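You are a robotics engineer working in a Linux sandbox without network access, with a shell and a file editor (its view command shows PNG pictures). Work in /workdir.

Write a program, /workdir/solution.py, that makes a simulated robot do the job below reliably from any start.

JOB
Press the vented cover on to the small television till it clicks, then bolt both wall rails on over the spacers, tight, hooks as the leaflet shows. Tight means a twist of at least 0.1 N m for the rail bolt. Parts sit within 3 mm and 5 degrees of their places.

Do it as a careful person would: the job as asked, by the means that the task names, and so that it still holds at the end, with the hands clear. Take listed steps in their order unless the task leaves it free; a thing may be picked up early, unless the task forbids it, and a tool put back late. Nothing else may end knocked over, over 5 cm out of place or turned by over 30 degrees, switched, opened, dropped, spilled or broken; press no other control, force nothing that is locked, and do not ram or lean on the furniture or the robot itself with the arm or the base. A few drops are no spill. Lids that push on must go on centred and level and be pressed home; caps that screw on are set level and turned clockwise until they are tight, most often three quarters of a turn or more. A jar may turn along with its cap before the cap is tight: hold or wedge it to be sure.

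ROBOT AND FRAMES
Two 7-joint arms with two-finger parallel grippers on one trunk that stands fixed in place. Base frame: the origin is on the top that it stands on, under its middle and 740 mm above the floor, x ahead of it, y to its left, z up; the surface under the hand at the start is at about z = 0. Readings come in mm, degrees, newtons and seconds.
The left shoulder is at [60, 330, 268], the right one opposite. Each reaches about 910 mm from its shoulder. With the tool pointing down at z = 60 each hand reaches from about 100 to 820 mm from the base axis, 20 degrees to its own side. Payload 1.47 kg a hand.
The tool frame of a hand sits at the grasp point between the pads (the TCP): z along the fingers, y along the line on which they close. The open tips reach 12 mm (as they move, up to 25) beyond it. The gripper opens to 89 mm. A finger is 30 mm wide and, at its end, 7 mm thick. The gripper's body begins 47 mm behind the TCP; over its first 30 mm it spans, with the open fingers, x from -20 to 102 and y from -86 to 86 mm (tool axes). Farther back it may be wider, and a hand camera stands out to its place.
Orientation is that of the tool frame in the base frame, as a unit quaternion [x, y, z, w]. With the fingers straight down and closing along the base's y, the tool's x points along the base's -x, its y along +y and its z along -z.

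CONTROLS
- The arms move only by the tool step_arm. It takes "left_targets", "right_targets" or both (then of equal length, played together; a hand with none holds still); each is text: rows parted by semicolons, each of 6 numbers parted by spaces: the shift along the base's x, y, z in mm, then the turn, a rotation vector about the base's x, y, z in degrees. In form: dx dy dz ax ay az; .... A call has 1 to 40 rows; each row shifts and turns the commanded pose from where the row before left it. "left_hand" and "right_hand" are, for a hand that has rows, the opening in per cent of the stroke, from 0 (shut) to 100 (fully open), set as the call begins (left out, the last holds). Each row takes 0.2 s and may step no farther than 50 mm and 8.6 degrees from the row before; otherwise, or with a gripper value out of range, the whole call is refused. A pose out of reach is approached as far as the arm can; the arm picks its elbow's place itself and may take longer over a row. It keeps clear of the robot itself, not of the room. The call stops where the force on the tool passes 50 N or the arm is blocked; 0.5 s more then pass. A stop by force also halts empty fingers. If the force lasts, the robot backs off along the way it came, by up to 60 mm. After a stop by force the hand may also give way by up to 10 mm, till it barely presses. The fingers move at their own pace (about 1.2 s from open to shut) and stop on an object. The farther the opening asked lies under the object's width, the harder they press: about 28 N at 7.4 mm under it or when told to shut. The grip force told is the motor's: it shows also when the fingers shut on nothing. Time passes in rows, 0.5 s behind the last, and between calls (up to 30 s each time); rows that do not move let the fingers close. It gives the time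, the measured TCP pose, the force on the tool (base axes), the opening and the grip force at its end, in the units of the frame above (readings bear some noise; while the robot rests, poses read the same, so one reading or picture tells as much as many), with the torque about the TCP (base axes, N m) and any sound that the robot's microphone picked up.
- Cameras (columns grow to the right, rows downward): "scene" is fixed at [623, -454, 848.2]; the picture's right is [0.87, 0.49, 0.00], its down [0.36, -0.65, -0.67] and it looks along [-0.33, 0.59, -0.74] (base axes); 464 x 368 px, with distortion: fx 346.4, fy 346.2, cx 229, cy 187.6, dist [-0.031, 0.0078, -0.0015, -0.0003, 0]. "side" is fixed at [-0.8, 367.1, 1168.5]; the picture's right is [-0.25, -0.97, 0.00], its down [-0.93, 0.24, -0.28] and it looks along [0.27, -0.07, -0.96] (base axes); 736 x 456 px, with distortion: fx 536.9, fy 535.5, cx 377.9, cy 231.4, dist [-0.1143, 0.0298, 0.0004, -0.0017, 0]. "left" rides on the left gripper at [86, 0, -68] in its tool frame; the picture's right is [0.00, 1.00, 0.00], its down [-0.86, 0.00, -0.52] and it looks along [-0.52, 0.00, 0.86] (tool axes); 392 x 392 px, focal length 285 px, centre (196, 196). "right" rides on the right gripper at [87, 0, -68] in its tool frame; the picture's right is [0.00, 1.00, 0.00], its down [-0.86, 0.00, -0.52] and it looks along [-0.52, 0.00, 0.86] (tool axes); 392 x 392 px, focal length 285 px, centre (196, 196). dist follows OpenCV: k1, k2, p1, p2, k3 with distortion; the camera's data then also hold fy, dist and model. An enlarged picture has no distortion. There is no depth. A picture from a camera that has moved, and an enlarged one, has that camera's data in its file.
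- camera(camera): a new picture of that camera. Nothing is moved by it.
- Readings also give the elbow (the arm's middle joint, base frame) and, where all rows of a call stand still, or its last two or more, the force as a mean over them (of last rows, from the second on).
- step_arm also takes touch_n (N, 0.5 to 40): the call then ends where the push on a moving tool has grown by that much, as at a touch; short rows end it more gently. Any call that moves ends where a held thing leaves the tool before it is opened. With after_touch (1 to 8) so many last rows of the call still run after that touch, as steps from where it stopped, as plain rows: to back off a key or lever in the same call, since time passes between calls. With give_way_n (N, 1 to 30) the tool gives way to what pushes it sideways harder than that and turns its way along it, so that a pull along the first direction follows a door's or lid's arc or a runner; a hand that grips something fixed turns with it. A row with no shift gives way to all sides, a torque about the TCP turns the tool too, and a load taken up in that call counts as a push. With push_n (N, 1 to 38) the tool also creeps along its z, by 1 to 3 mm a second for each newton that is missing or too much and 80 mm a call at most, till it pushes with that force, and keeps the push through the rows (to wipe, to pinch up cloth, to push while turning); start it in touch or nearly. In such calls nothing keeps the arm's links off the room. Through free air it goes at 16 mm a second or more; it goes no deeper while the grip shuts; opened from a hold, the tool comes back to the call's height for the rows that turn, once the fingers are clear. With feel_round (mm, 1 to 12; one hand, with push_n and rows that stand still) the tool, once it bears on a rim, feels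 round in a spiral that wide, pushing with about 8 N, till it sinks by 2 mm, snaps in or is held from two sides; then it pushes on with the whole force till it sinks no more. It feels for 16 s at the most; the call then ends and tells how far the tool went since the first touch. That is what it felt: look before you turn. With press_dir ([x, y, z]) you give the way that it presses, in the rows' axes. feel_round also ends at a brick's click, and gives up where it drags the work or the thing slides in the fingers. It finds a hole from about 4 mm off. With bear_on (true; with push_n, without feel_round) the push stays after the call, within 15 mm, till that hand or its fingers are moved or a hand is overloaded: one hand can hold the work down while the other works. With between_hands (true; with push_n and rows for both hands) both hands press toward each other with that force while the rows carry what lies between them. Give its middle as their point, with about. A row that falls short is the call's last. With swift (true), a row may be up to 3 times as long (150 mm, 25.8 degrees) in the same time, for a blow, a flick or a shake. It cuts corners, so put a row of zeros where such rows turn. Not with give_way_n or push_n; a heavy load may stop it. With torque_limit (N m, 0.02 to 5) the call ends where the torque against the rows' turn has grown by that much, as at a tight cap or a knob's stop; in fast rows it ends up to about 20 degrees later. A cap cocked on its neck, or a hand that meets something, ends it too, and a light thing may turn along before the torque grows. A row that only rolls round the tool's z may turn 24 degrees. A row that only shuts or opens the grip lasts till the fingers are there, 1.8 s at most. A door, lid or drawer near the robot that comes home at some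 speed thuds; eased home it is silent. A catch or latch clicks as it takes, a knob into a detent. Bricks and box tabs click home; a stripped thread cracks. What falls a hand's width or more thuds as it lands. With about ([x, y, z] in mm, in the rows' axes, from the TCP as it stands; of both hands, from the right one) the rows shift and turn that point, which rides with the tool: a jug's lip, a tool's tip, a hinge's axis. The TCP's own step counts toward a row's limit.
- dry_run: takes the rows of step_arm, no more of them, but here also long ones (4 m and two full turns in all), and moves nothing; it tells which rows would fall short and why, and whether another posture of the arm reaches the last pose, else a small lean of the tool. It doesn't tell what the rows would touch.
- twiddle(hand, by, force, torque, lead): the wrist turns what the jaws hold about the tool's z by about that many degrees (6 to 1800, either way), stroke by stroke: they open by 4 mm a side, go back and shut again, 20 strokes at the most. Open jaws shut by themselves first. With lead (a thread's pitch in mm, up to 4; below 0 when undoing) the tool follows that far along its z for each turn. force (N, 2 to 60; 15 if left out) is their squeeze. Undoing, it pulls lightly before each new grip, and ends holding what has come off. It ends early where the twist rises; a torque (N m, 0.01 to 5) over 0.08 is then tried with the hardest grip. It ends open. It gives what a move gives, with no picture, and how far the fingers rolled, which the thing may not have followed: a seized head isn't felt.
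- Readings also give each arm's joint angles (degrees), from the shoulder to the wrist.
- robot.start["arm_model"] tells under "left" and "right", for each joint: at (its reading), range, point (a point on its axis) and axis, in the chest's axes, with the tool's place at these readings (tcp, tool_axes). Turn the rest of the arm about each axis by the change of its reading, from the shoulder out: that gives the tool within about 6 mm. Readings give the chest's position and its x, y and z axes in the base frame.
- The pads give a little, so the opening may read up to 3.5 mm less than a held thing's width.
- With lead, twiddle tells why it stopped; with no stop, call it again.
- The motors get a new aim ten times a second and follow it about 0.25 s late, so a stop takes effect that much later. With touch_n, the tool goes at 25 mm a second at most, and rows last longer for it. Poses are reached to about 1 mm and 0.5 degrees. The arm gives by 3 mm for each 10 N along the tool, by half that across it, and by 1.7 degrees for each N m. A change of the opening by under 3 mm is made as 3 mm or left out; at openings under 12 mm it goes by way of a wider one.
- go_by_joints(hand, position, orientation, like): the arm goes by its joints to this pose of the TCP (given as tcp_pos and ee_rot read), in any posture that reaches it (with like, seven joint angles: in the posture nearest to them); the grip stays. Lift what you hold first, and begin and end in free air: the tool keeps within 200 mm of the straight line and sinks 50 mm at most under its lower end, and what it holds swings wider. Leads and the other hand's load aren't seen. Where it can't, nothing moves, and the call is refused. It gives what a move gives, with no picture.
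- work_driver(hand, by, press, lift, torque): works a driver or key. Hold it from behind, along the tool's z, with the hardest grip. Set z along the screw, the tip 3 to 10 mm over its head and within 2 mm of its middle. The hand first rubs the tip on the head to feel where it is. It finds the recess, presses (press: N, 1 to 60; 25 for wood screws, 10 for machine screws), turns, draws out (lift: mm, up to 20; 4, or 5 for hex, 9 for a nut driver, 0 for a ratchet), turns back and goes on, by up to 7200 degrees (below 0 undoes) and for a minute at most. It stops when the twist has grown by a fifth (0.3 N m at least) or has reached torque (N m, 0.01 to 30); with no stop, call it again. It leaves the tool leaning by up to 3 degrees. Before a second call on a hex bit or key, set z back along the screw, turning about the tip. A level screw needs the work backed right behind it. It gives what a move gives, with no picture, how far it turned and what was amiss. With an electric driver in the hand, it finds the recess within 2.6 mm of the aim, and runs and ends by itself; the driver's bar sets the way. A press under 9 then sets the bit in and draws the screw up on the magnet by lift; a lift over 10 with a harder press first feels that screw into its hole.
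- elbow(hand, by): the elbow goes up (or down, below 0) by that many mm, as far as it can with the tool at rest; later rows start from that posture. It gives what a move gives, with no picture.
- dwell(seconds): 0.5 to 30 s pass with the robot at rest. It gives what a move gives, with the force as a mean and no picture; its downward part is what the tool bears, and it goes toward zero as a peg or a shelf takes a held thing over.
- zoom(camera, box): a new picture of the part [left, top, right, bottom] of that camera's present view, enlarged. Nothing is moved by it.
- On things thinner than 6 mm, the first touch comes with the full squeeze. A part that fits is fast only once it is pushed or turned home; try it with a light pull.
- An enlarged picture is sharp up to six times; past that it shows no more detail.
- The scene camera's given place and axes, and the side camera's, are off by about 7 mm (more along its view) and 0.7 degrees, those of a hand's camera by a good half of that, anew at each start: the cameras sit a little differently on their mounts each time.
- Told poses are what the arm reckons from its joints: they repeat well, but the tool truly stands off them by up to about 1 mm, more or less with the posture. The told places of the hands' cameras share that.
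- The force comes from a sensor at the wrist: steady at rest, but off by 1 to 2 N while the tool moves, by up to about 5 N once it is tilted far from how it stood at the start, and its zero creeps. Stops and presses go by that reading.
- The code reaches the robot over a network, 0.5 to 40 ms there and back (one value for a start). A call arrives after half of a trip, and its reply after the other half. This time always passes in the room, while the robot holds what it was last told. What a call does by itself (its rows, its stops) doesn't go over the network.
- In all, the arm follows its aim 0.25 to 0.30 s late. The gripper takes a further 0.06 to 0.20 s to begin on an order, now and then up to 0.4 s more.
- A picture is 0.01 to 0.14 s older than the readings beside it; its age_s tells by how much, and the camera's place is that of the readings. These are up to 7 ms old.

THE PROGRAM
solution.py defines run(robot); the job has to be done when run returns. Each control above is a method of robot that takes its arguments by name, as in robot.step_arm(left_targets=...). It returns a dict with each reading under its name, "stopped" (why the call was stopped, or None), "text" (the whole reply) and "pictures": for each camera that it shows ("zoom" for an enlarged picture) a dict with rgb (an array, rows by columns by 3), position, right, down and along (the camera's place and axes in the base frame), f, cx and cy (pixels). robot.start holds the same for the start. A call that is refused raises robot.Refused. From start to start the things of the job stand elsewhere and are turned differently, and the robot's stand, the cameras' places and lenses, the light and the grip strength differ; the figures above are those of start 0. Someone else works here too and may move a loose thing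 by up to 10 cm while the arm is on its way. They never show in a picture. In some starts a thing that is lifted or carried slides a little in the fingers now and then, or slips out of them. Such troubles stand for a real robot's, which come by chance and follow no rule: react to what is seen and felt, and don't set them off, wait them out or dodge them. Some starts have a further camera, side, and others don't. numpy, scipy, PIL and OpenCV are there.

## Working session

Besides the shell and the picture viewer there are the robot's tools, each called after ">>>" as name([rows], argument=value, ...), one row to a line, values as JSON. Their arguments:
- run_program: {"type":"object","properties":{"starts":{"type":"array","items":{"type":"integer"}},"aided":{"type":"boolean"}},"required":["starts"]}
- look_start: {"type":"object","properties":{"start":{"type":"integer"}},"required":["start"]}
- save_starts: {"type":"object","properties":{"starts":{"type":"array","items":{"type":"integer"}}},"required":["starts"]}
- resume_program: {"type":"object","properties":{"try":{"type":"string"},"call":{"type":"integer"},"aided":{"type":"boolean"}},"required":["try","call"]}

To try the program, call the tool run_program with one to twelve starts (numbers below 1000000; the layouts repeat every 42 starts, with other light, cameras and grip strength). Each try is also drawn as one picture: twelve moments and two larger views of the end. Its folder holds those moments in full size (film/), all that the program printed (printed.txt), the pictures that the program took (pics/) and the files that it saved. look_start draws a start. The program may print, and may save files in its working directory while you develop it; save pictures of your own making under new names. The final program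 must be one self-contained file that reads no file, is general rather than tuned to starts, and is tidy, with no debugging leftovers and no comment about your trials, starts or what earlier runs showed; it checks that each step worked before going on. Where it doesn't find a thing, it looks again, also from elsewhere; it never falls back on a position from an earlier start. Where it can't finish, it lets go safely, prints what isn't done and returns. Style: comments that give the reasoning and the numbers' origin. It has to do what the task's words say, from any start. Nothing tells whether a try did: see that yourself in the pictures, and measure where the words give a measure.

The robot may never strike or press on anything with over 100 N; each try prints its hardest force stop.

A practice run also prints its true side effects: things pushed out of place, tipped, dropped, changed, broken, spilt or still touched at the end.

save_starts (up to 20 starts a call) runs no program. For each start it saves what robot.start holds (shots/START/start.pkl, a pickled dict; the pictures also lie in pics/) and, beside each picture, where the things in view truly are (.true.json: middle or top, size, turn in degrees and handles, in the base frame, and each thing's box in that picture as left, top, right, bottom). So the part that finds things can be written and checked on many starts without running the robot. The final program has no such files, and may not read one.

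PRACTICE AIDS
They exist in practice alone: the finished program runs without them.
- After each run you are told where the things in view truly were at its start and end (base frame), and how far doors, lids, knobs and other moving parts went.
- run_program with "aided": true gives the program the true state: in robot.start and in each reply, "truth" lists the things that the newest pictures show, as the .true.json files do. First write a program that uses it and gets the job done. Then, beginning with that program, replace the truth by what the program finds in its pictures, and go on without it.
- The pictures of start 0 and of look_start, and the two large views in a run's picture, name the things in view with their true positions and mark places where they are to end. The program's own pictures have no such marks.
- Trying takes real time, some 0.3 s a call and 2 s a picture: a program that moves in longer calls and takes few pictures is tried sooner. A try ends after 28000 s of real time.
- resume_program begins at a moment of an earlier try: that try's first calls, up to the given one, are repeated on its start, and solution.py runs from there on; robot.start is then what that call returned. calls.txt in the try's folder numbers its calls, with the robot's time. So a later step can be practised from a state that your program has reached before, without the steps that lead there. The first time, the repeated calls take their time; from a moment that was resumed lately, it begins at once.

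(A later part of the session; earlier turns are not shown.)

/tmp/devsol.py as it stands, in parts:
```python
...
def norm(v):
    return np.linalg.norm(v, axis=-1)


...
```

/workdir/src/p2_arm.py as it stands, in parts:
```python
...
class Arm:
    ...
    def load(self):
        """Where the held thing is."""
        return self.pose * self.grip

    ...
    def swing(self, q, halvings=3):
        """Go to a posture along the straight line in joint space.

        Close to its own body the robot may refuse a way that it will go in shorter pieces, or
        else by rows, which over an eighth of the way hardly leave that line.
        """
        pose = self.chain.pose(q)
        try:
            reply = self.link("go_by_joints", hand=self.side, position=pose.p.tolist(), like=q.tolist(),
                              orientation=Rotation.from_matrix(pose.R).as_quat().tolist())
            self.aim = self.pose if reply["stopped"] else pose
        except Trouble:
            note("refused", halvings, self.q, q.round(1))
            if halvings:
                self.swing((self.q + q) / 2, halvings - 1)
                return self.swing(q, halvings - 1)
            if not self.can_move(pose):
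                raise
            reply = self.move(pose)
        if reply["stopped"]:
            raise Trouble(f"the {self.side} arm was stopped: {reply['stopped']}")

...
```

>>> run_program(starts=[394,395,396,397,398,399,400,401,402,403,404,405])

```text
start 394: the program ran to its end; ended at 589 s after 406 calls; force stops 0; side effects: none; picture: runs/058_start394/film.png
truly, at the start (base frame, mm): rail spacer middle [524.0, 516.0, 7.0], turned 5.0 degrees; rail spacer middle [458.0, 665.0, 7.0], turned -75.0 degrees; rail spacer middle [449.0, 439.0, 7.0], turned -165.0 degrees; rail spacer middle [491.0, 473.0, 7.0], turned 12.0 degrees; short wall rail middle [292.0, -157.0, 13.0], turned 89.0 degrees; short wall rail middle [330.0, -248.0, 13.0], turned 89.0 degrees; vented cover middle [217.0, 483.0, 19.0], turned 11.0 degrees; rail bolt middle [421.0, -197.0, 13.0], turned 48.0 degrees; rail bolt middle [263.0, -392.0, 13.0], turned -13.0 degrees; rail bolt middle [86.0, -181.0, 13.0], turned 15.0 degrees; rail bolt middle [203.0, -210.0, 13.0], turned 105.0 degrees; electric cross screwdriver middle [494.0, -210.0, 159.0], turned -77.0 degrees; way bar (green end pushed in: it drives in; red: o middle [489.0, -211.0, 108.0], slid to 5.0 (shut -5.0, open 5.0); leaflet middle [631.0, 110.0, 133.0], turned -90.0 degrees; small television middle [357.0, 110.0, 33.0], turned -90.0 degrees; electric cross screwdriver shaft middle [494.0, -210.0, 55.0], turned to 0.0 degrees (shut 0.0, open 360.0)
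truly, at the end (base frame, mm): rail spacer middle [401.0, 60.0, 62.0], turned -54.0 degrees; rail spacer middle [300.0, 59.0, 62.0], turned -164.0 degrees; rail spacer middle [401.0, 159.0, 62.0], turned -136.0 degrees; rail spacer middle [300.0, 160.0, 62.0], turned -49.0 degrees; short wall rail middle [350.0, 159.0, 82.0], turned -90.0 degrees; short wall rail middle [350.0, 59.0, 82.0], turned -90.0 degrees; vented cover middle [350.0, 110.0, 56.0], turned -90.0 degrees
truly, parts that move: way bar (green end pushed in: it drives in; red: o slides from -5 (shut) to 5 (open) mm: 5 at the start, 5 to 5 on the way, 5 at the end; electric cross screwdriver shaft turns from 0 (shut) to 360 (open) degrees: 0 at the start, -7748.9 to 0 on the way, -7748.9 at the end
Done: the cover is on and both rails are bolted tight.

start 395: the program ran to its end; ended at 542 s after 380 calls; force stops 0; side effects: none; picture: runs/058_start395/film.png
truly, at the start (base frame, mm): rail spacer middle [333.0, 323.0, 7.0], turned 65.0 degrees; rail spacer middle [420.0, 531.0, 7.0], turned -70.0 degrees; rail spacer middle [471.0, 397.0, 7.0], turned 126.0 degrees; rail spacer middle [245.0, 328.0, 7.0], turned 41.0 degrees; short wall rail middle [279.0, -228.0, 13.0], turned -87.0 degrees; short wall rail middle [287.0, -300.0, 13.0], turned 94.0 degrees; vented cover middle [170.0, 480.0, 19.0], turned 175.0 degrees; rail bolt middle [537.0, -345.0, 13.0], turned 171.0 degrees; rail bolt middle [405.0, -433.0, 13.0], turned -37.0 degrees; rail bolt middle [111.0, -73.0, 13.0], turned 143.0 degrees; rail bolt middle [191.0, -424.0, 13.0], turned -173.0 degrees; electric cross screwdriver middle [551.0, -241.0, 159.0], turned -65.0 degrees; way bar (green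 end pushed in: it drives in; red: o middle [547.0, -243.0, 108.0], slid to 5.0 (shut -5.0, open 5.0); small television middle [357.0, 60.0, 33.0], turned -90.0 degrees; electric cross screwdriver shaft middle [552.0, -241.0, 55.0], turned to 0.0 degrees (shut 0.0, open 360.0); leaflet middle [629.0, 61.0, 133.0], turned -90.0 degrees
truly, at the end (base frame, mm): rail spacer middle [300.0, 110.0, 62.0], turned 66.0 degrees; rail spacer middle [299.0, 10.0, 62.0], turned -160.0 degrees; rail spacer middle [401.0, 10.0, 62.0], turned 94.0 degrees; rail spacer middle [401.0, 111.0, 62.0], turned -22.0 degrees; short wall rail middle [351.0, 110.0, 82.0], turned -90.0 degrees; short wall rail middle [350.0, 10.0, 82.0], turned -90.0 degrees; vented cover middle [350.0, 60.0, 56.0], turned -90.0 degrees; rail bolt middle [400.0, 10.0, 62.0], turned -150.0 degrees; rail bolt middle [300.0, 10.0, 62.0], turned 3.0 degrees; rail bolt middle [300.0, 110.0, 62.0], turned 145.0 degrees; coin middle [170.0, 842.0, 209.0], turned -90.0 degrees
truly, parts that move: way bar (green end pushed in: it drives in; red: o slides from -5 (shut) to 5 (open) mm: 5 at the start, 5 to 5 on the way, 5 at the end; electric cross screwdriver shaft turns from 0 (shut) to 360 (open) degrees: 0 at the start, -7680.9 to 0 on the way, -7680.9 at the end
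Done: the cover is on and both rails are bolted tight.

start 396: the program ran to its end; ended at 602 s after 441 calls; force stops 0; side effects: none; picture: runs/058_start396/film.png
truly, at the start (base frame, mm): rail spacer middle [480.0, 278.0, 7.0], turned -81.0 degrees; rail spacer middle [153.0, -14.0, 7.0], turned 104.0 degrees; rail spacer middle [483.0, 343.0, 7.0], turned 88.0 degrees; rail spacer middle [469.0, 232.0, 7.0], turned -82.0 degrees; short wall rail middle [118.0, -546.0, 13.0], turned 56.0 degrees; short wall rail middle [154.0, -161.0, 13.0], turned -161.0 degrees; vented cover middle [269.0, 366.0, 19.0], turned 105.0 degrees; rail bolt middle [431.0, -384.0, 13.0], turned -116.0 degrees; rail bolt middle [413.0, -450.0, 13.0], turned 142.0 degrees; rail bolt middle [337.0, -400.0, 13.0], turned 44.0 degrees; rail bolt middle [538.0, -532.0, 13.0], turned 34.0 degrees; electric cross screwdriver middle [550.0, -442.0, 159.0], turned -94.0 degrees; way bar (green end pushed in: it drives in; red: o middle [546.0, -442.0, 108.0], slid to 5.0 (shut -5.0, open 5.0); leaflet middle [631.0, -90.0, 133.0], turned -90.0 degrees; small television middle [357.0, -90.0, 33.0], turned -90.0 degrees; electric cross screwdriver shaft middle [551.0, -442.0, 55.0], turned to 0.0 degrees (shut 0.0, open 360.0)
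truly, at the end (base frame, mm): rail spacer middle [401.0, -140.0, 62.0], turned -111.0 degrees; rail spacer middle [300.0, -40.0, 62.0], turned 163.0 degrees; rail spacer middle [300.0, -141.0, 62.0], turned 29.0 degrees; rail spacer middle [400.0, -40.0, 62.0], turned 159.0 degrees; short wall rail middle [351.0, -140.0, 82.0], turned -90.0 degrees; short wall rail middle [350.0, -40.0, 82.0], turned -90.0 degrees; vented cover middle [350.0, -90.0, 56.0], turned -90.0 degrees; rail bolt middle [400.0, -140.0, 62.0], turned -115.0 degrees; rail bolt middle [400.0, -40.0, 62.0], turned 155.0 degrees; rail bolt middle [300.0, -40.0, 62.0], turned 7.0 degrees; rail bolt middle [300.0, -140.0, 62.0], turned 65.0 degrees
truly, parts that move: way bar (green end pushed in: it drives in; red: o slides from -5 (shut) to 5 (open) mm: 5 at the start, 5 to 5 on the way, 5 at the end; electric cross screwdriver shaft turns from 0 (shut) to 360 (open) degrees: 0 at the start, -7592.3 to 0 on the way, -7592.3 at the end
Done: the cover is on and both rails are bolted tight.

start 397: the program ran to its end; ended at 594 s after 392 calls; force stops 0; side effects: none; picture: runs/058_start397/film.png
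truly, at the start (base frame, mm): rail spacer middle [413.0, 524.0, 7.0], turned -50.0 degrees; rail spacer middle [405.0, 562.0, 7.0], turned -135.0 degrees; rail spacer middle [303.0, 396.0, 7.0], turned 17.0 degrees; rail spacer middle [360.0, 426.0, 7.0], turned -91.0 degrees; short wall rail middle [254.0, -181.0, 13.0], turned -88.0 degrees; short wall rail middle [380.0, -244.0, 13.0], turned 92.0 degrees; vented cover middle [242.0, 527.0, 19.0], turned 80.0 degrees; rail bolt middle [278.0, -356.0, 13.0], turned 24.0 degrees; rail bolt middle [436.0, -333.0, 13.0], turned 150.0 degrees; rail bolt middle [120.0, -185.0, 13.0], turned -47.0 degrees; rail bolt middle [415.0, -373.0, 13.0], turned 180.0 degrees; electric cross screwdriver middle [553.0, -252.0, 159.0], turned -101.0 degrees; small television middle [357.0, 110.0, 33.0], turned -90.0 degrees; way bar (green end pushed in: it drives in; red: o middle [549.0, -251.0, 108.0], slid to 5.0 (shut -5.0, open 5.0); leaflet middle [631.0, 110.0, 133.0], turned -90.0 degrees; electric cross screwdriver shaft middle [554.0, -252.0, 55.0], turned to 0.0 degrees (shut 0.0, open 360.0)
truly, at the end (base frame, mm): rail spacer middle [400.0, 59.0, 62.0], turned -81.0 degrees; rail spacer middle [300.0, 60.0, 62.0], turned 135.0 degrees; rail spacer middle [400.0, 159.0, 62.0], turned -43.0 degrees; rail spacer middle [300.0, 160.0, 62.0], turned -107.0 degrees; short wall rail middle [351.0, 159.0, 82.0], turned -91.0 degrees; short wall rail middle [351.0, 59.0, 82.0], turned -91.0 degrees; vented cover middle [350.0, 110.0, 56.0], turned -90.0 degrees; rail bolt middle [300.0, 160.0, 62.0], turned 96.0 degrees; rail bolt middle [400.0, 60.0, 62.0], turned 142.0 degrees; rail bolt middle [400.0, 160.0,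 62.0], turned 168.0 degrees; rail bolt middle [300.0, 60.0, 62.0], turned -180.0 degrees
truly, parts that move: way bar (green end pushed in: it drives in; red: o slides from -5 (shut) to 5 (open) mm: 5 at the start, 5 to 5 on the way, 5 at the end; electric cross screwdriver shaft turns from 0 (shut) to 360 (open) degrees: 0 at the start, -8246.1 to 0 on the way, -8246.1 at the end
Done: the cover is on and both rails are bolted tight.

start 398: the program ran to its end; ended at 623 s after 443 calls; force stops 0; side effects: none; picture: runs/058_start398/film.png
truly, at the start (base frame, mm): rail spacer middle [422.0, 323.0, 7.0], turned 77.0 degrees; rail spacer middle [461.0, 321.0, 7.0], turned -116.0 degrees; rail spacer middle [362.0, 410.0, 7.0], turned -100.0 degrees; rail spacer middle [493.0, 454.0, 7.0], turned 75.0 degrees; short wall rail middle [349.0, -290.0, 13.0], turned -91.0 degrees; short wall rail middle [325.0, -355.0, 13.0], turned 82.0 degrees; vented cover middle [216.0, 385.0, 19.0], turned -91.0 degrees; rail bolt middle [108.0, -494.0, 13.0], turned -71.0 degrees; rail bolt middle [178.0, -469.0, 13.0], turned -62.0 degrees; rail bolt middle [202.0, -435.0, 13.0], turned -67.0 degrees; rail bolt middle [344.0, -478.0, 13.0], turned 73.0 degrees; leaflet middle [631.0, 10.0, 133.0], turned -90.0 degrees; small television middle [357.0, 10.0, 33.0], turned -90.0 degrees; cross screwdriver middle [586.0, 392.0, 15.0], turned -66.0 degrees
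truly, at the end (base frame, mm): rail spacer middle [302.0, 61.0, 62.0], turned 17.0 degrees; rail spacer middle [402.0, -40.0, 62.0], turned -175.0 degrees; rail spacer middle [302.0, -39.0, 62.0], turned -29.0 degrees; short wall rail middle [352.0, -39.0, 82.0], turned -90.0 degrees; short wall rail middle [353.0, 61.0, 82.0], turned -91.0 degrees; vented cover middle [352.0, 11.0, 56.0], turned -90.0 degrees; rail bolt middle [403.0, 61.0, 62.0], turned -71.0 degrees; rail bolt middle [402.0, -39.0, 62.0], turned -92.0 degrees; rail bolt middle [303.0, 62.0, 62.0], turned -112.0 degrees; rail bolt middle [302.0, -38.0, 62.0], turned 119.0 degrees
truly, parts that move: way bar (green end pushed in: it drives in; red: o slides from -5 (shut) to 5 (open) mm: 5 at the start, 5 to 5 on the way, 5 at the end; electric cross screwdriver shaft turns from 0 (shut) to 360 (open) degrees: 0 at the start, -7697.9 to 0 on the way, -7697.9 at the end
Done: the cover is on and both rails are bolted tight.

start 399: the program ran to its end; ended at 610 s after 452 calls; force stops 0; side effects: none; picture: runs/058_start399/film.png
truly, at the start (base frame, mm): rail spacer middle [367.0, 647.0, 7.0], turned -112.0 degrees; rail spacer middle [356.0, 568.0, 7.0], turned 131.0 degrees; rail spacer middle [350.0, 700.0, 7.0], turned 131.0 degrees; rail spacer middle [251.0, 490.0, 7.0], turned -179.0 degrees; short wall rail middle [148.0, -167.0, 13.0], turned 163.0 degrees; short wall rail middle [432.0, -137.0, 13.0], turned 7.0 degrees; vented cover middle [181.0, 627.0, 19.0], turned 23.0 degrees; rail bolt middle [485.0, -150.0, 13.0], turned 75.0 degrees; rail bolt middle [283.0, -97.0, 13.0], turned 76.0 degrees; rail bolt middle [223.0, -283.0, 13.0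], turned 141.0 degrees; rail bolt middle [398.0, -305.0, 13.0], turned -139.0 degrees; electric cross screwdriver middle [607.0, -89.0, 159.0], turned -57.0 degrees; way bar (green end pushed in: it drives in; red: o middle [603.0, -92.0, 108.0], slid to 5.0 (shut -5.0, open 5.0); electric cross screwdriver shaft middle [608.0, -89.0, 55.0], turned to 0.0 degrees (shut 0.0, open 360.0); leaflet middle [631.0, 210.0, 133.0], turned -90.0 degrees; tool block middle [608.0, -88.0, 35.0], turned -57.0 degrees
truly, at the end (base frame, mm): rail spacer middle [400.0, 161.0, 62.0], turned -142.0 degrees; rail spacer middle [299.0, 261.0, 62.0], turned 44.0 degrees; rail spacer middle [299.0, 161.0, 62.0], turned 43.0 degrees; rail spacer middle [400.0, 260.0, 62.0], turned 89.0 degrees; short wall rail middle [351.0, 260.0, 82.0], turned -90.0 degrees; short wall rail middle [351.0, 160.0, 82.0], turned -90.0 degrees; vented cover middle [350.0, 211.0, 56.0], turned -90.0 degrees; rail bolt middle [400.0, 161.0, 62.0], turned 61.0 degrees; rail bolt middle [400.0, 261.0, 62.0], turned 89.0 degrees; rail bolt middle [300.0, 261.0, 62.0], turned 49.0 degrees; rail bolt middle [300.0, 161.0, 62.0], turned -81.0 degrees
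truly, parts that move: way bar (green end pushed in: it drives in; red: o slides from -5 (shut) to 5 (open) mm: 5 at the start, 5 to 5 on the way, 5 at the end; electric cross screwdriver shaft turns from 0 (shut) to 360 (open) degrees: 0 at the start, -7748.2 to 0 on the way, -7748.2 at the end
Done: the cover is on and both rails are bolted tight.

start 400: the program ran to its end; ended at 665 s after 461 calls; force stops 0; side effects: none; picture: runs/058_start400/film.png
truly, at the start (base frame, mm): rail spacer middle [381.0, 578.0, 7.0], turned 61.0 degrees; rail spacer middle [449.0, 606.0, 7.0], turned 134.0 degrees; rail spacer middle [138.0, 476.0, 7.0], turned 152.0 degrees; rail spacer middle [476.0, 484.0, 7.0], turned 13.0 degrees; short wall rail middle [311.0, -70.0, 13.0], turned -87.0 degrees; short wall rail middle [332.0, -141.0, 13.0], turned 86.0 degrees; vented cover middle [235.0, 673.0, 19.0], turned 132.0 degrees; rail bolt middle [181.0, -75.0, 13.0], turned 17.0 degrees; electric cross screwdriver middle [558.0, -136.0, 159.0], turned -72.0 degrees; way bar (green end pushed in: it drives in; red: o middle [554.0, -137.0, 108.0], slid to 5.0 (shut -5.0, open 5.0); electric cross screwdriver shaft middle [559.0, -135.0, 55.0], turned to 0.0 degrees (shut 0.0, open 360.0); leaflet middle [631.0, 210.0, 133.0], turned -90.0 degrees; cross screwdriver middle [554.0, 602.0, 15.0], turned -88.0 degrees; tool block middle [559.0, -135.0, 35.0], turned -72.0 degrees; small television middle [357.0, 210.0, 33.0], turned -90.0 degrees
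truly, at the end (base frame, mm): rail spacer middle [401.0, 160.0, 62.0], turned -16.0 degrees; rail spacer middle [300.0, 159.0, 62.0], turned 68.0 degrees; rail spacer middle [401.0, 259.0, 62.0], turned 93.0 degrees; rail spacer middle [301.0, 260.0, 62.0], turned 28.0 degrees; short wall rail middle [351.0, 260.0, 82.0], turned -91.0 degrees; short wall rail middle [350.0, 159.0, 82.0], turned -90.0 degrees; vented cover middle [350.0, 210.0, 56.0], turned -90.0 degrees
truly, parts that move: way bar (green end pushed in: it drives in; red: o slides from -5 (shut) to 5 (open) mm: 5 at the start, 5 to 5 on the way, 5 at the end; electric cross screwdriver shaft turns from 0 (shut) to 360 (open) degrees: 0 at the start, -7575.3 to 0 on the way, -7575.3 at the end
Done: the cover is on and both rails are bolted tight.

start 401: the program ran to its end; ended at 791 s after 621 calls; force stops 0; side effects: none; picture: runs/058_start401/film.png
truly, at the start (base frame, mm): rail spacer middle [365.0, 583.0, 7.0], turned -2.0 degrees; rail spacer middle [355.0, 499.0, 7.0], turned -40.0 degrees; rail spacer middle [304.0, 489.0, 7.0], turned 1.0 degrees; rail spacer middle [134.0, 268.0, 7.0], turned -28.0 degrees; short wall rail middle [421.0, -252.0, 13.0], turned -3.0 degrees; short wall rail middle [265.0, -293.0, 13.0], turned 73.0 degrees; vented cover middle [106.0, 578.0, 19.0], turned 105.0 degrees; rail bolt middle [122.0, -146.0, 13.0], turned 55.0 degrees; rail bolt middle [440.0, -118.0, 13.0], turned 6.0 degrees; electric cross screwdriver middle [531.0, -126.0, 159.0], turned -121.0 degrees; way bar (green end pushed in: it drives in; red: o middle [527.0, -123.0, 108.0], slid to 5.0 (shut -5.0, open 5.0); tool block middle [532.0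, -126.0, 35.0], turned -121.0 degrees; job card middle [-20.0, 1032.0, 208.0], turned 0.0 degrees; leaflet middle [631.0, 210.0, 133.0], turned -90.0 degrees; small television middle [357.0, 210.0, 33.0], turned -90.0 degrees
truly, at the end (base frame, mm): rail spacer middle [299.0, 160.0, 62.0], turned -32.0 degrees; rail spacer middle [400.0, 159.0, 62.0], turned -25.0 degrees; rail spacer middle [300.0, 260.0, 62.0], turned -43.0 degrees; rail spacer middle [400.0, 259.0, 62.0], turned 48.0 degrees; short wall rail middle [350.0, 259.0, 82.0], turned -90.0 degrees; short wall rail middle [349.0, 159.0, 82.0], turned -90.0 degrees; vented cover middle [350.0, 210.0, 56.0], turned -90.0 degrees; rail bolt middle [400.0, 160.0, 62.0], turned -51.0 degrees; rail bolt middle [300.0, 160.0, 62.0], turned -42.0 degrees
truly, parts that move: way bar (green end pushed in: it drives in; red: o slides from -5 (shut) to 5 (open) mm: 5 at the start, 5 to 5 on the way, 5 at the end; electric cross screwdriver shaft turns from 0 (shut) to 360 (open) degrees: 0 at the start, -7568.7 to 0 on the way, -7568.7 at the end
Done: the cover is on and both rails are bolted tight.

start 402: the program ran to its end; ended at 1097 s after 799 calls; force stops 0; side effects: none; picture: runs/058_start402/film.png
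truly, at the start (base frame, mm): rail spacer middle [388.0, 563.0, 7.0], turned 20.0 degrees; rail spacer middle [289.0, 717.0, 7.0], turned 137.0 degrees; rail spacer middle [383.0, 485.0, 7.0], turned -127.0 degrees; rail spacer middle [385.0, 432.0, 7.0], turned 9.0 degrees; short wall rail middle [285.0, -134.0, 13.0], turned -88.0 degrees; short wall rail middle [270.0, -205.0, 13.0], turned 87.0 degrees; vented cover middle [143.0, 500.0, 19.0], turned 93.0 degrees; rail bolt middle [101.0, -122.0, 13.0], turned -171.0 degrees; rail bolt middle [97.0, -188.0, 13.0], turned 120.0 degrees; rail bolt middle [272.0, -352.0, 13.0], turned -30.0 degrees; rail bolt middle [197.0, -323.0, 13.0], turned -50.0 degrees; leaflet middle [581.0, 160.0, 133.0], turned -90.0 degrees; cross screwdriver middle [473.0, 531.0, 15.0], turned -93.0 degrees; electric cross screwdriver middle [506.0, -166.0, 159.0], turned -112.0 degrees; way bar (green end pushed in: it drives in; red: o middle [502.0, -165.0, 108.0], slid to 5.0 (shut -5.0, open 5.0); small television middle [307.0, 160.0, 33.0], turned -90.0 degrees
truly, at the end (base frame, mm): rail spacer middle [350.0, 110.0, 62.0], turned -70.0 degrees; rail spacer middle [249.0, 111.0, 62.0], turned 10.0 degrees; rail spacer middle [249.0, 212.0, 62.0], turned 172.0 degrees; rail spacer middle [351.0, 211.0, 62.0], turned -37.0 degrees; short wall rail middle [298.0, 110.0, 82.0], turned -90.0 degrees; short wall rail middle [299.0, 211.0, 82.0], turned -90.0 degrees; vented cover middle [300.0, 161.0, 56.0], turned -90.0 degrees; rail bolt middle [250.0, 111.0, 67.0], turned -30.0 degrees; rail bolt middle [502.0, -54.0, 5.0], turned 135.0 degrees
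truly, parts that move: way bar (green end pushed in: it drives in; red: o slides from -5 (shut) to 5 (open) mm: 5 at the start, 5 to 5 on the way, 5 at the end; electric cross screwdriver shaft turns from 0 (shut) to 360 (open) degrees: 0 at the start, 0 to 0 on the way, 0 at the end
Stopped, as no bolt is to be found. Not done: put in bolt 4, tighten bolt 1, tighten bolt 2, tighten bolt 3, tighten bolt 4, put the driver back

start 403: the program ran to its end; ended at 607 s after 444 calls; force stops 0; side effects: none; picture: runs/058_start403/film.png
truly, at the start (base frame, mm): rail spacer middle [404.0, 398.0, 7.0], turned 7.0 degrees; rail spacer middle [362.0, 335.0, 7.0], turned -15.0 degrees; rail spacer middle [424.0, 219.0, 7.0], turned -119.0 degrees; rail spacer middle [397.0, 142.0, 7.0], turned 156.0 degrees; short wall rail middle [68.0, -595.0, 13.0], turned -72.0 degrees; short wall rail middle [285.0, -474.0, 13.0], turned -91.0 degrees; vented cover middle [241.0, 215.0, 19.0], turned -79.0 degrees; rail bolt middle [275.0, -411.0, 13.0], turned 20.0 degrees; rail bolt middle [462.0, -571.0, 13.0], turned 44.0 degrees; rail bolt middle [210.0, -645.0, 13.0], turned 97.0 degrees; leaflet middle [581.0, -140.0, 133.0], turned -90.0 degrees; cross screwdriver middle [502.0, 224.0, 15.0], turned -88.0 degrees; small television middle [307.0, -140.0, 33.0], turned -90.0 degrees
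truly, at the end (base frame, mm): rail spacer middle [251.0, -90.0, 62.0], turned -68.0 degrees; rail spacer middle [351.0, -91.0, 62.0], turned -62.0 degrees; rail spacer middle [250.0, -190.0, 62.0], turned -165.0 degrees; rail spacer middle [351.0, -191.0, 62.0], turned 156.0 degrees; short wall rail middle [299.0, -190.0, 82.0], turned -91.0 degrees; short wall rail middle [302.0, -91.0, 82.0], turned -91.0 degrees; vented cover middle [301.0, -140.0, 56.0], turned -90.0 degrees; coin middle [120.0, 642.0, 209.0], turned -90.0 degrees; coin middle [70.0, 652.0, 209.0], turned -90.0 degrees
truly, parts that move: way bar (green end pushed in: it drives in; red: o slides from -5 (shut) to 5 (open) mm: 5 at the start, 5 to 5 on the way, 5 at the end; electric cross screwdriver shaft turns from 0 (shut) to 360 (open) degrees: 0 at the start, -7781.4 to 0 on the way, -7781.4 at the end
Done: the cover is on and both rails are bolted tight.

start 404: the program ran to its end; ended at 571 s after 405 calls; force stops 0; side effects: none; picture: runs/058_start404/film.png
truly, at the start (base frame, mm): rail spacer middle [433.0, 377.0, 7.0], turned -143.0 degrees; rail spacer middle [448.0, 279.0, 7.0], turned 154.0 degrees; rail spacer middle [474.0, 483.0, 7.0], turned 35.0 degrees; rail spacer middle [93.0, 121.0, 7.0], turned 95.0 degrees; short wall rail middle [295.0, -286.0, 13.0], turned -84.0 degrees; short wall rail middle [451.0, -467.0, 13.0], turned 28.0 degrees; vented cover middle [294.0, 391.0, 19.0], turned -93.0 degrees; rail bolt middle [228.0, -454.0, 13.0], turned -39.0 degrees; rail bolt middle [319.0, -508.0, 13.0], turned -76.0 degrees; rail bolt middle [287.0, -370.0, 13.0], turned -131.0 degrees; electric cross screwdriver middle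 [604.0, -311.0, 159.0], turned -67.0 degrees; small television middle [357.0, 10.0, 33.0], turned -90.0 degrees; leaflet middle [623.0, 17.0, 133.0], turned -90.0 degrees; electric cross screwdriver shaft middle [605.0, -311.0, 55.0], turned to 0.0 degrees (shut 0.0, open 360.0); tool block middle [605.0, -311.0, 35.0], turned -67.0 degrees
truly, at the end (base frame, mm): rail spacer middle [400.0, -40.0, 62.0], turned -143.0 degrees; rail spacer middle [300.0, 60.0, 62.0], turned 159.0 degrees; rail spacer middle [300.0, -41.0, 62.0], turned -69.0 degrees; rail spacer middle [400.0, 59.0, 62.0], turned 79.0 degrees; short wall rail middle [350.0, 59.0, 82.0], turned -90.0 degrees; short wall rail middle [350.0, -40.0, 82.0], turned -90.0 degrees; vented cover middle [350.0, 10.0, 56.0], turned -90.0 degrees; rail bolt middle [400.0, -40.0, 62.0], turned -89.0 degrees; rail bolt middle [300.0, -40.0, 62.0], turned -77.0 degrees; rail bolt middle [300.0, 60.0, 62.0], turned 169.0 degrees
truly, parts that move: electric cross screwdriver shaft turns from 0 (shut) to 360 (open) degrees: 0 at the start, -8521.9 to 0 on the way, -8521.8 at the end; way bar (green end pushed in: it drives in; red: o slides from -5 (shut) to 5 (open) mm: 5 at the start, 5 to 5 on the way, 5 at the end
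Done: the cover is on and both rails are bolted tight.

start 405: the program ran to its end; ended at 641 s after 472 calls; force stops 0; side effects: none; picture: runs/058_start405/film.png
truly, at the start (base frame, mm): rail spacer middle [364.0, 415.0, 7.0], turned 23.0 degrees; rail spacer middle [312.0, 419.0, 7.0], turned 47.0 degrees; rail spacer middle [176.0, 304.0, 7.0], turned 9.0 degrees; rail spacer middle [465.0, 462.0, 7.0], turned -85.0 degrees; short wall rail middle [151.0, -209.0, 13.0], turned -103.0 degrees; short wall rail middle [296.0, -405.0, 13.0], turned 118.0 degrees; vented cover middle [239.0, 542.0, 19.0], turned -175.0 degrees; rail bolt middle [520.0, -160.0, 13.0], turned 46.0 degrees; leaflet middle [631.0, 110.0, 133.0], turned -90.0 degrees; electric cross screwdriver middle [549.0, -249.0, 159.0], turned -92.0 degrees; small television middle [357.0, 110.0, 33.0], turned -90.0 degrees; tool block middle [551.0, -249.0, 35.0], turned -92.0 degrees; cross screwdriver middle [537.0, 503.0, 15.0], turned -97.0 degrees
truly, at the end (base frame, mm): rail spacer middle [401.0, 59.0, 62.0], turned -52.0 degrees; rail spacer middle [301.0, 59.0, 62.0], turned 170.0 degrees; short wall rail middle [350.0, 59.0, 82.0], turned -90.0 degrees; short wall rail middle [350.0, 159.0, 82.0], turned -90.0 degrees; vented cover middle [350.0, 109.0, 56.0], turned -90.0 degrees; coin middle [170.0, 892.0, 209.0], turned -90.0 degrees; coin middle [120.0, 902.0, 209.0], turned -90.0 degrees
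truly, parts that move: way bar (green end pushed in: it drives in; red: o slides from -5 (shut) to 5 (open) mm: 5 at the start, 5 to 5 on the way, 5 at the end; electric cross screwdriver shaft turns from 0 (shut) to 360 (open) degrees: 0 at the start, -7614.5 to 0 on the way, -7614.5 at the end
Done: the cover is on and both rails are bolted tight.
```

```bash
cd /workdir; ls runs/058_start402 runs/058_start402/pics | head -30; ls runs/058_start402/pics | wc -l; cat /tmp/m3.py; awk '{print substr($0,1,110)}' runs/058_start402/calls.txt | sed -n 330,480p
```

```text
runs/058_start402:
calls.txt
film
film.png
pics
printed.txt
solution.py

runs/058_start402/pics:
000_left.json
000_left.png
000_right.json
000_right.png
000_scene.json
000_scene.png
000_side.json
000_side.png
006_zoom.json
006_zoom.png
007_zoom.json
007_zoom.png
012_zoom.json
012_zoom.png
016_zoom.json
016_zoom.png
018_zoom.json
018_zoom.png
021_zoom.json
021_zoom.png
023_zoom.json
872
import sys,cv2,numpy as np,os
run=sys.argv[1]; cols=int(sys.argv[2]); S=int(sys.argv[3]); ims=[]
for a in sys.argv[4:]:
    n=int(a.rstrip('p')); rd=lambda k:cv2.imread(f'{run}/pics/{k:03d}_zoom.png')
    im=np.vstack([np.hstack([rd(n),rd(n+1)]),np.hstack([rd(n+2),rd(n+3)])]) if a.endswith('p') else rd(n)
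    im=cv2.resize(im,(S,S),interpolation=cv2.INTER_AREA); im=(255*(im/255.)**0.7).astype(np.uint8)
    cv2.putText(im,a,(3,15),0,0.5,(0,255,255),1); ims.append(im)
while len(ims)%cols: ims.append(np.zeros_like(ims[0]))
cv2.imwrite('v/a.png',np.vstack([np.hstack(ims[i:i+cols]) for i in range(0,len(ims),cols)]))
330 400.6 s zoom
331 402.4 s go_by_joints
332 402.4 s zoom
333 402.5 s zoom
334 402.5 s zoom
335 402.5 s zoom
336 433.8 s go_by_joints
337 433.8 s zoom
338 433.9 s zoom
339 433.9 s zoom
340 434.0 s zoom
341 438.7 s go_by_joints
342 438.7 s zoom
343 438.8 s zoom
344 438.8 s zoom
345 438.8 s zoom
346 443.2 s go_by_joints
347 444.9 s go_by_joints
348 447.0 s go_by_joints
349 449.3 s step_arm
350 449.4 s zoom
351 449.4 s zoom
352 449.4 s zoom
353 449.5 s zoom
354 453.8 s go_by_joints
355 455.3 s go_by_joints
356 457.5 s go_by_joints
357 457.5 s zoom
358 457.6 s zoom
359 457.6 s zoom
360 457.7 s zoom
361 462.5 s go_by_joints
362 465.1 s go_by_joints
363 465.1 s zoom
364 465.1 s zoom
365 465.2 s zoom
366 465.2 s zoom
367 469.1 s go_by_joints
368 469.1 s zoom
369 469.2 s zoom
370 469.2 s zoom
371 469.3 s zoom
372 471.7 s go_by_joints
373 471.7 s zoom
374 471.7 s zoom
375 471.8 s zoom
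376 471.8 s zoom
377 475.1 s go_by_joints
378 475.2 s zoom
379 475.2 s zoom
380 475.2 s zoom
381 475.3 s zoom
382 507.6 s go_by_joints
383 507.7 s zoom
384 507.7 s zoom
385 507.8 s zoom
386 507.8 s zoom
387 511.4 s go_by_joints
388 511.4 s zoom
389 511.5 s zoom
390 511.5 s zoom
391 511.6 s zoom
392 515.6 s go_by_joints
393 517.4 s go_by_joints
394 517.5 s zoom
395 517.5 s zoom
396 517.5 s zoom
397 517.6 s zoom
398 521.9 s go_by_joints
399 523.9 s go_by_joints
400 523.9 s zoom
401 523.9 s zoom
402 524.0 s zoom
403 524.0 s zoom
404 527.8 s go_by_joints
405 530.0 s go_by_joints
406 531.5 s go_by_joints
407 531.5 s zoom
408 531.6 s zoom
409 531.6 s zoom
410 531.7 s zoom
411 536.2 s go_by_joints
412 537.9 s go_by_joints
413 537.9 s zoom
414 538.0 s zoom
415 538.0 s zoom
416 538.0 s zoom
417 539.9 s go_by_joints
418 540.0 s zoom
419 540.0 s zoom
420 540.0 s zoom
421 540.1 s zoom
422 541.8 s go_by_joints
423 541.9 s zoom
424 541.9 s zoom
425 541.9 s zoom
426 542.0 s zoom
427 574.0 s go_by_joints
428 574.0 s zoom
429 574.1 s zoom
430 574.1 s zoom
431 574.2 s zoom
432 577.7 s go_by_joints
433 577.7 s zoom
434 577.8 s zoom
435 577.8 s zoom
436 577.8 s zoom
437 582.6 s go_by_joints
438 585.3 s go_by_joints
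439 585.3 s zoom
440 585.3 s zoom
441 585.4 s zoom
442 585.4 s zoom
443 589.8 s go_by_joints
444 591.4 s go_by_joints
445 593.6 s go_by_joints
446 593.7 s zoom
447 593.7 s zoom
448 593.7 s zoom
449 593.8 s zoom
450 598.0 s go_by_joints
451 600.6 s go_by_joints
452 600.6 s zoom
453 600.6 s zoom
454 600.7 s zoom
455 600.7 s zoom
456 607.1 s go_by_joints
457 609.0 s go_by_joints
458 610.7 s go_by_joints
459 612.4 s go_by_joints
460 612.5 s zoom
461 613.5 s zoom
462 613.6 s dry_run
463 615.3 s step_arm
464 615.4 s zoom
465 616.4 s step_arm
466 617.3 s step_arm
467 618.3 s step_arm
468 620.3 s step_arm
469 621.6 s step_arm
470 621.7 s zoom
471 623.0 s step_arm
472 623.1 s zoom
473 624.8 s go_by_joints
474 627.0 s go_by_joints
475 627.0 s zoom
476 628.8 s step_arm
477 628.8 s zoom
478 630.0 s step_arm
479 634.6 s step_arm
480 635.6 s step_arm
```

View /workdir/runs/058_start402/film.png

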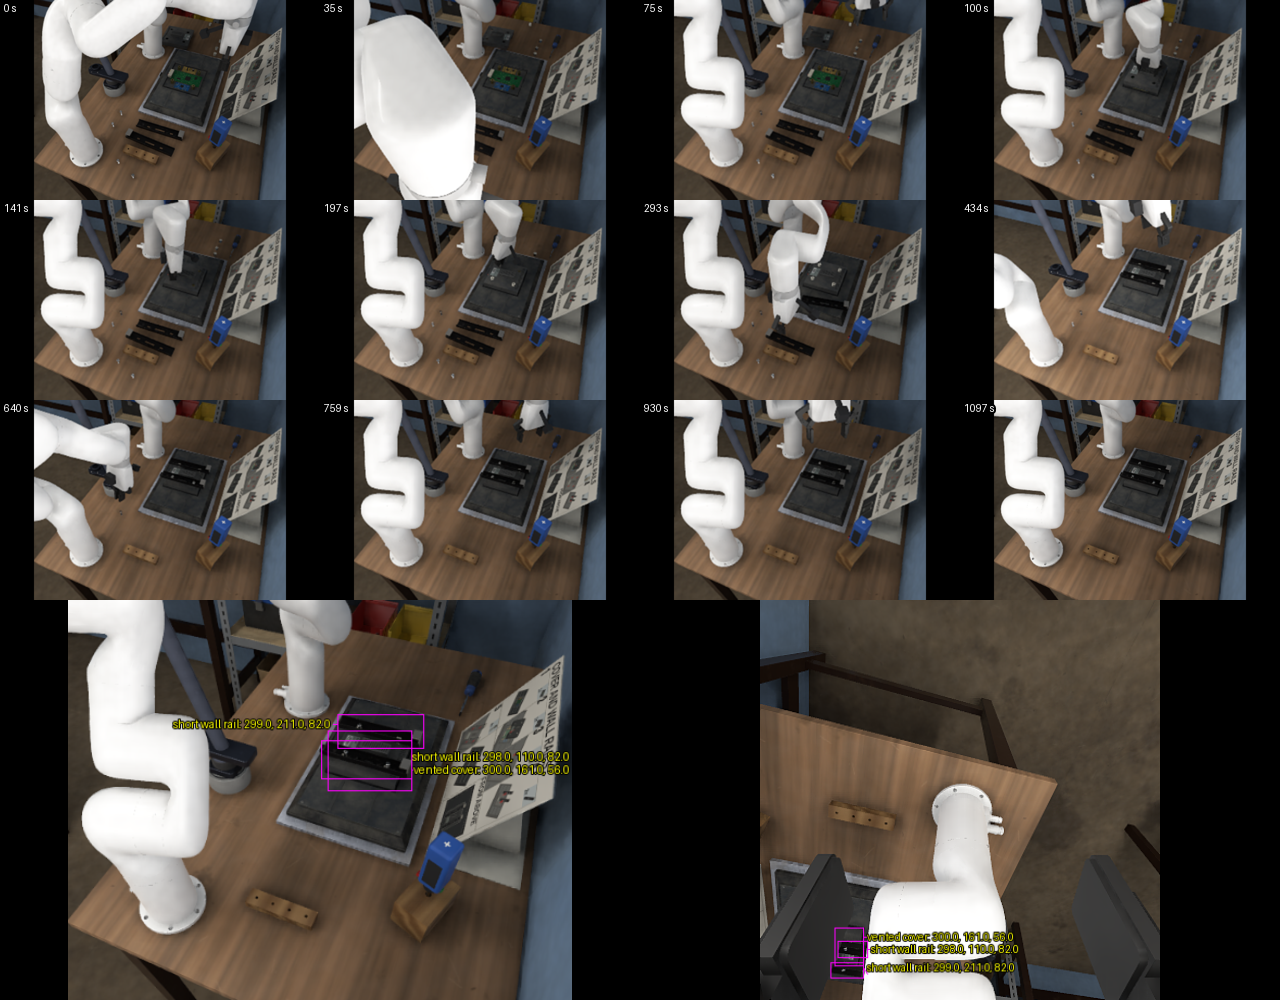

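```bash
cd /workdir && sed -n 290,330p runs/058_start402/calls.txt | tr '\n' ';'; cat > /tmp/w.py <<'E'
import sys,json,glob,numpy as np,cv2
run=sys.argv[1]; P=np.array([float(x) for x in sys.argv[2].split(',')]); a0=int(sys.argv[3]); ims=[]
for f in sorted(glob.glob(run+'/pics/*_zoom.json')):
    n=int(f.split('/')[-1][:3])
    if n<a0: continue
    d=json.load(open(f)); 
    v=P-np.array(d['position']); z=v@d['along']
    if z<=0: continue
    u=d['cx']+d['f']*(v@d['right'])/z; w=d['cy']+d['f']*(v@d['down'])/z
    im=cv2.imread(f.replace('.json','.png')); H,W=im.shape[:2]
    if 0<u<W and 0<w<H:
        s=d['f']*45/z
        M=np.array([[100/s,0,100-u*100/s],[0,100/s,100-w*100/s]])
        c=cv2.warpAffine(im,M,(200,200)); c=(255*(c/255.)**0.7).astype(np.uint8)
        cv2.putText(c,f'{n} d{np.linalg.norm(v):.0f}',(3,15),0,0.5,(0,255,255),1); ims.append(c)
print(len(ims)); ims=ims[:int(sys.argv[4])]
cols=6
while len(ims)%cols: ims.append(np.zeros_like(ims[0]))
cv2.imwrite('v/a.png',np.vstack([np.hstack(ims[i:i+cols]) for i in range(0,len(ims),cols)]))
E
python3 /tmp/w.py runs/058_start402 502,-54,5 300 30
```

```text
290 363.8 s go_by_joints;291 365.2 s go_by_joints;292 365.2 s zoom;293 365.3 s zoom;294 367.1 s step_arm;295 371.8 s step_arm;296 372.8 s step_arm;297 374.2 s step_arm;298 374.2 s zoom;299 376.1 s go_by_joints;300 377.6 s go_by_joints;301 377.6 s zoom;302 378.5 s zoom;303 378.6 s dry_run;304 379.8 s step_arm;305 379.8 s zoom;306 380.8 s step_arm;307 382.8 s step_arm;308 384.1 s step_arm;309 384.1 s zoom;310 385.5 s step_arm;311 385.6 s zoom;312 386.7 s go_by_joints;313 388.3 s go_by_joints;314 389.2 s step_arm;315 391.5 s go_by_joints;316 394.2 s step_arm;317 394.2 s zoom;318 394.3 s zoom;319 394.3 s zoom;320 394.4 s zoom;321 398.5 s go_by_joints;322 398.5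 s zoom;323 398.5 s zoom;324 398.6 s zoom;325 398.6 s zoom;326 400.5 s go_by_joints;327 400.5 s zoom;328 400.6 s zoom;329 400.6 s zoom;330 400.6 s zoom;44
```

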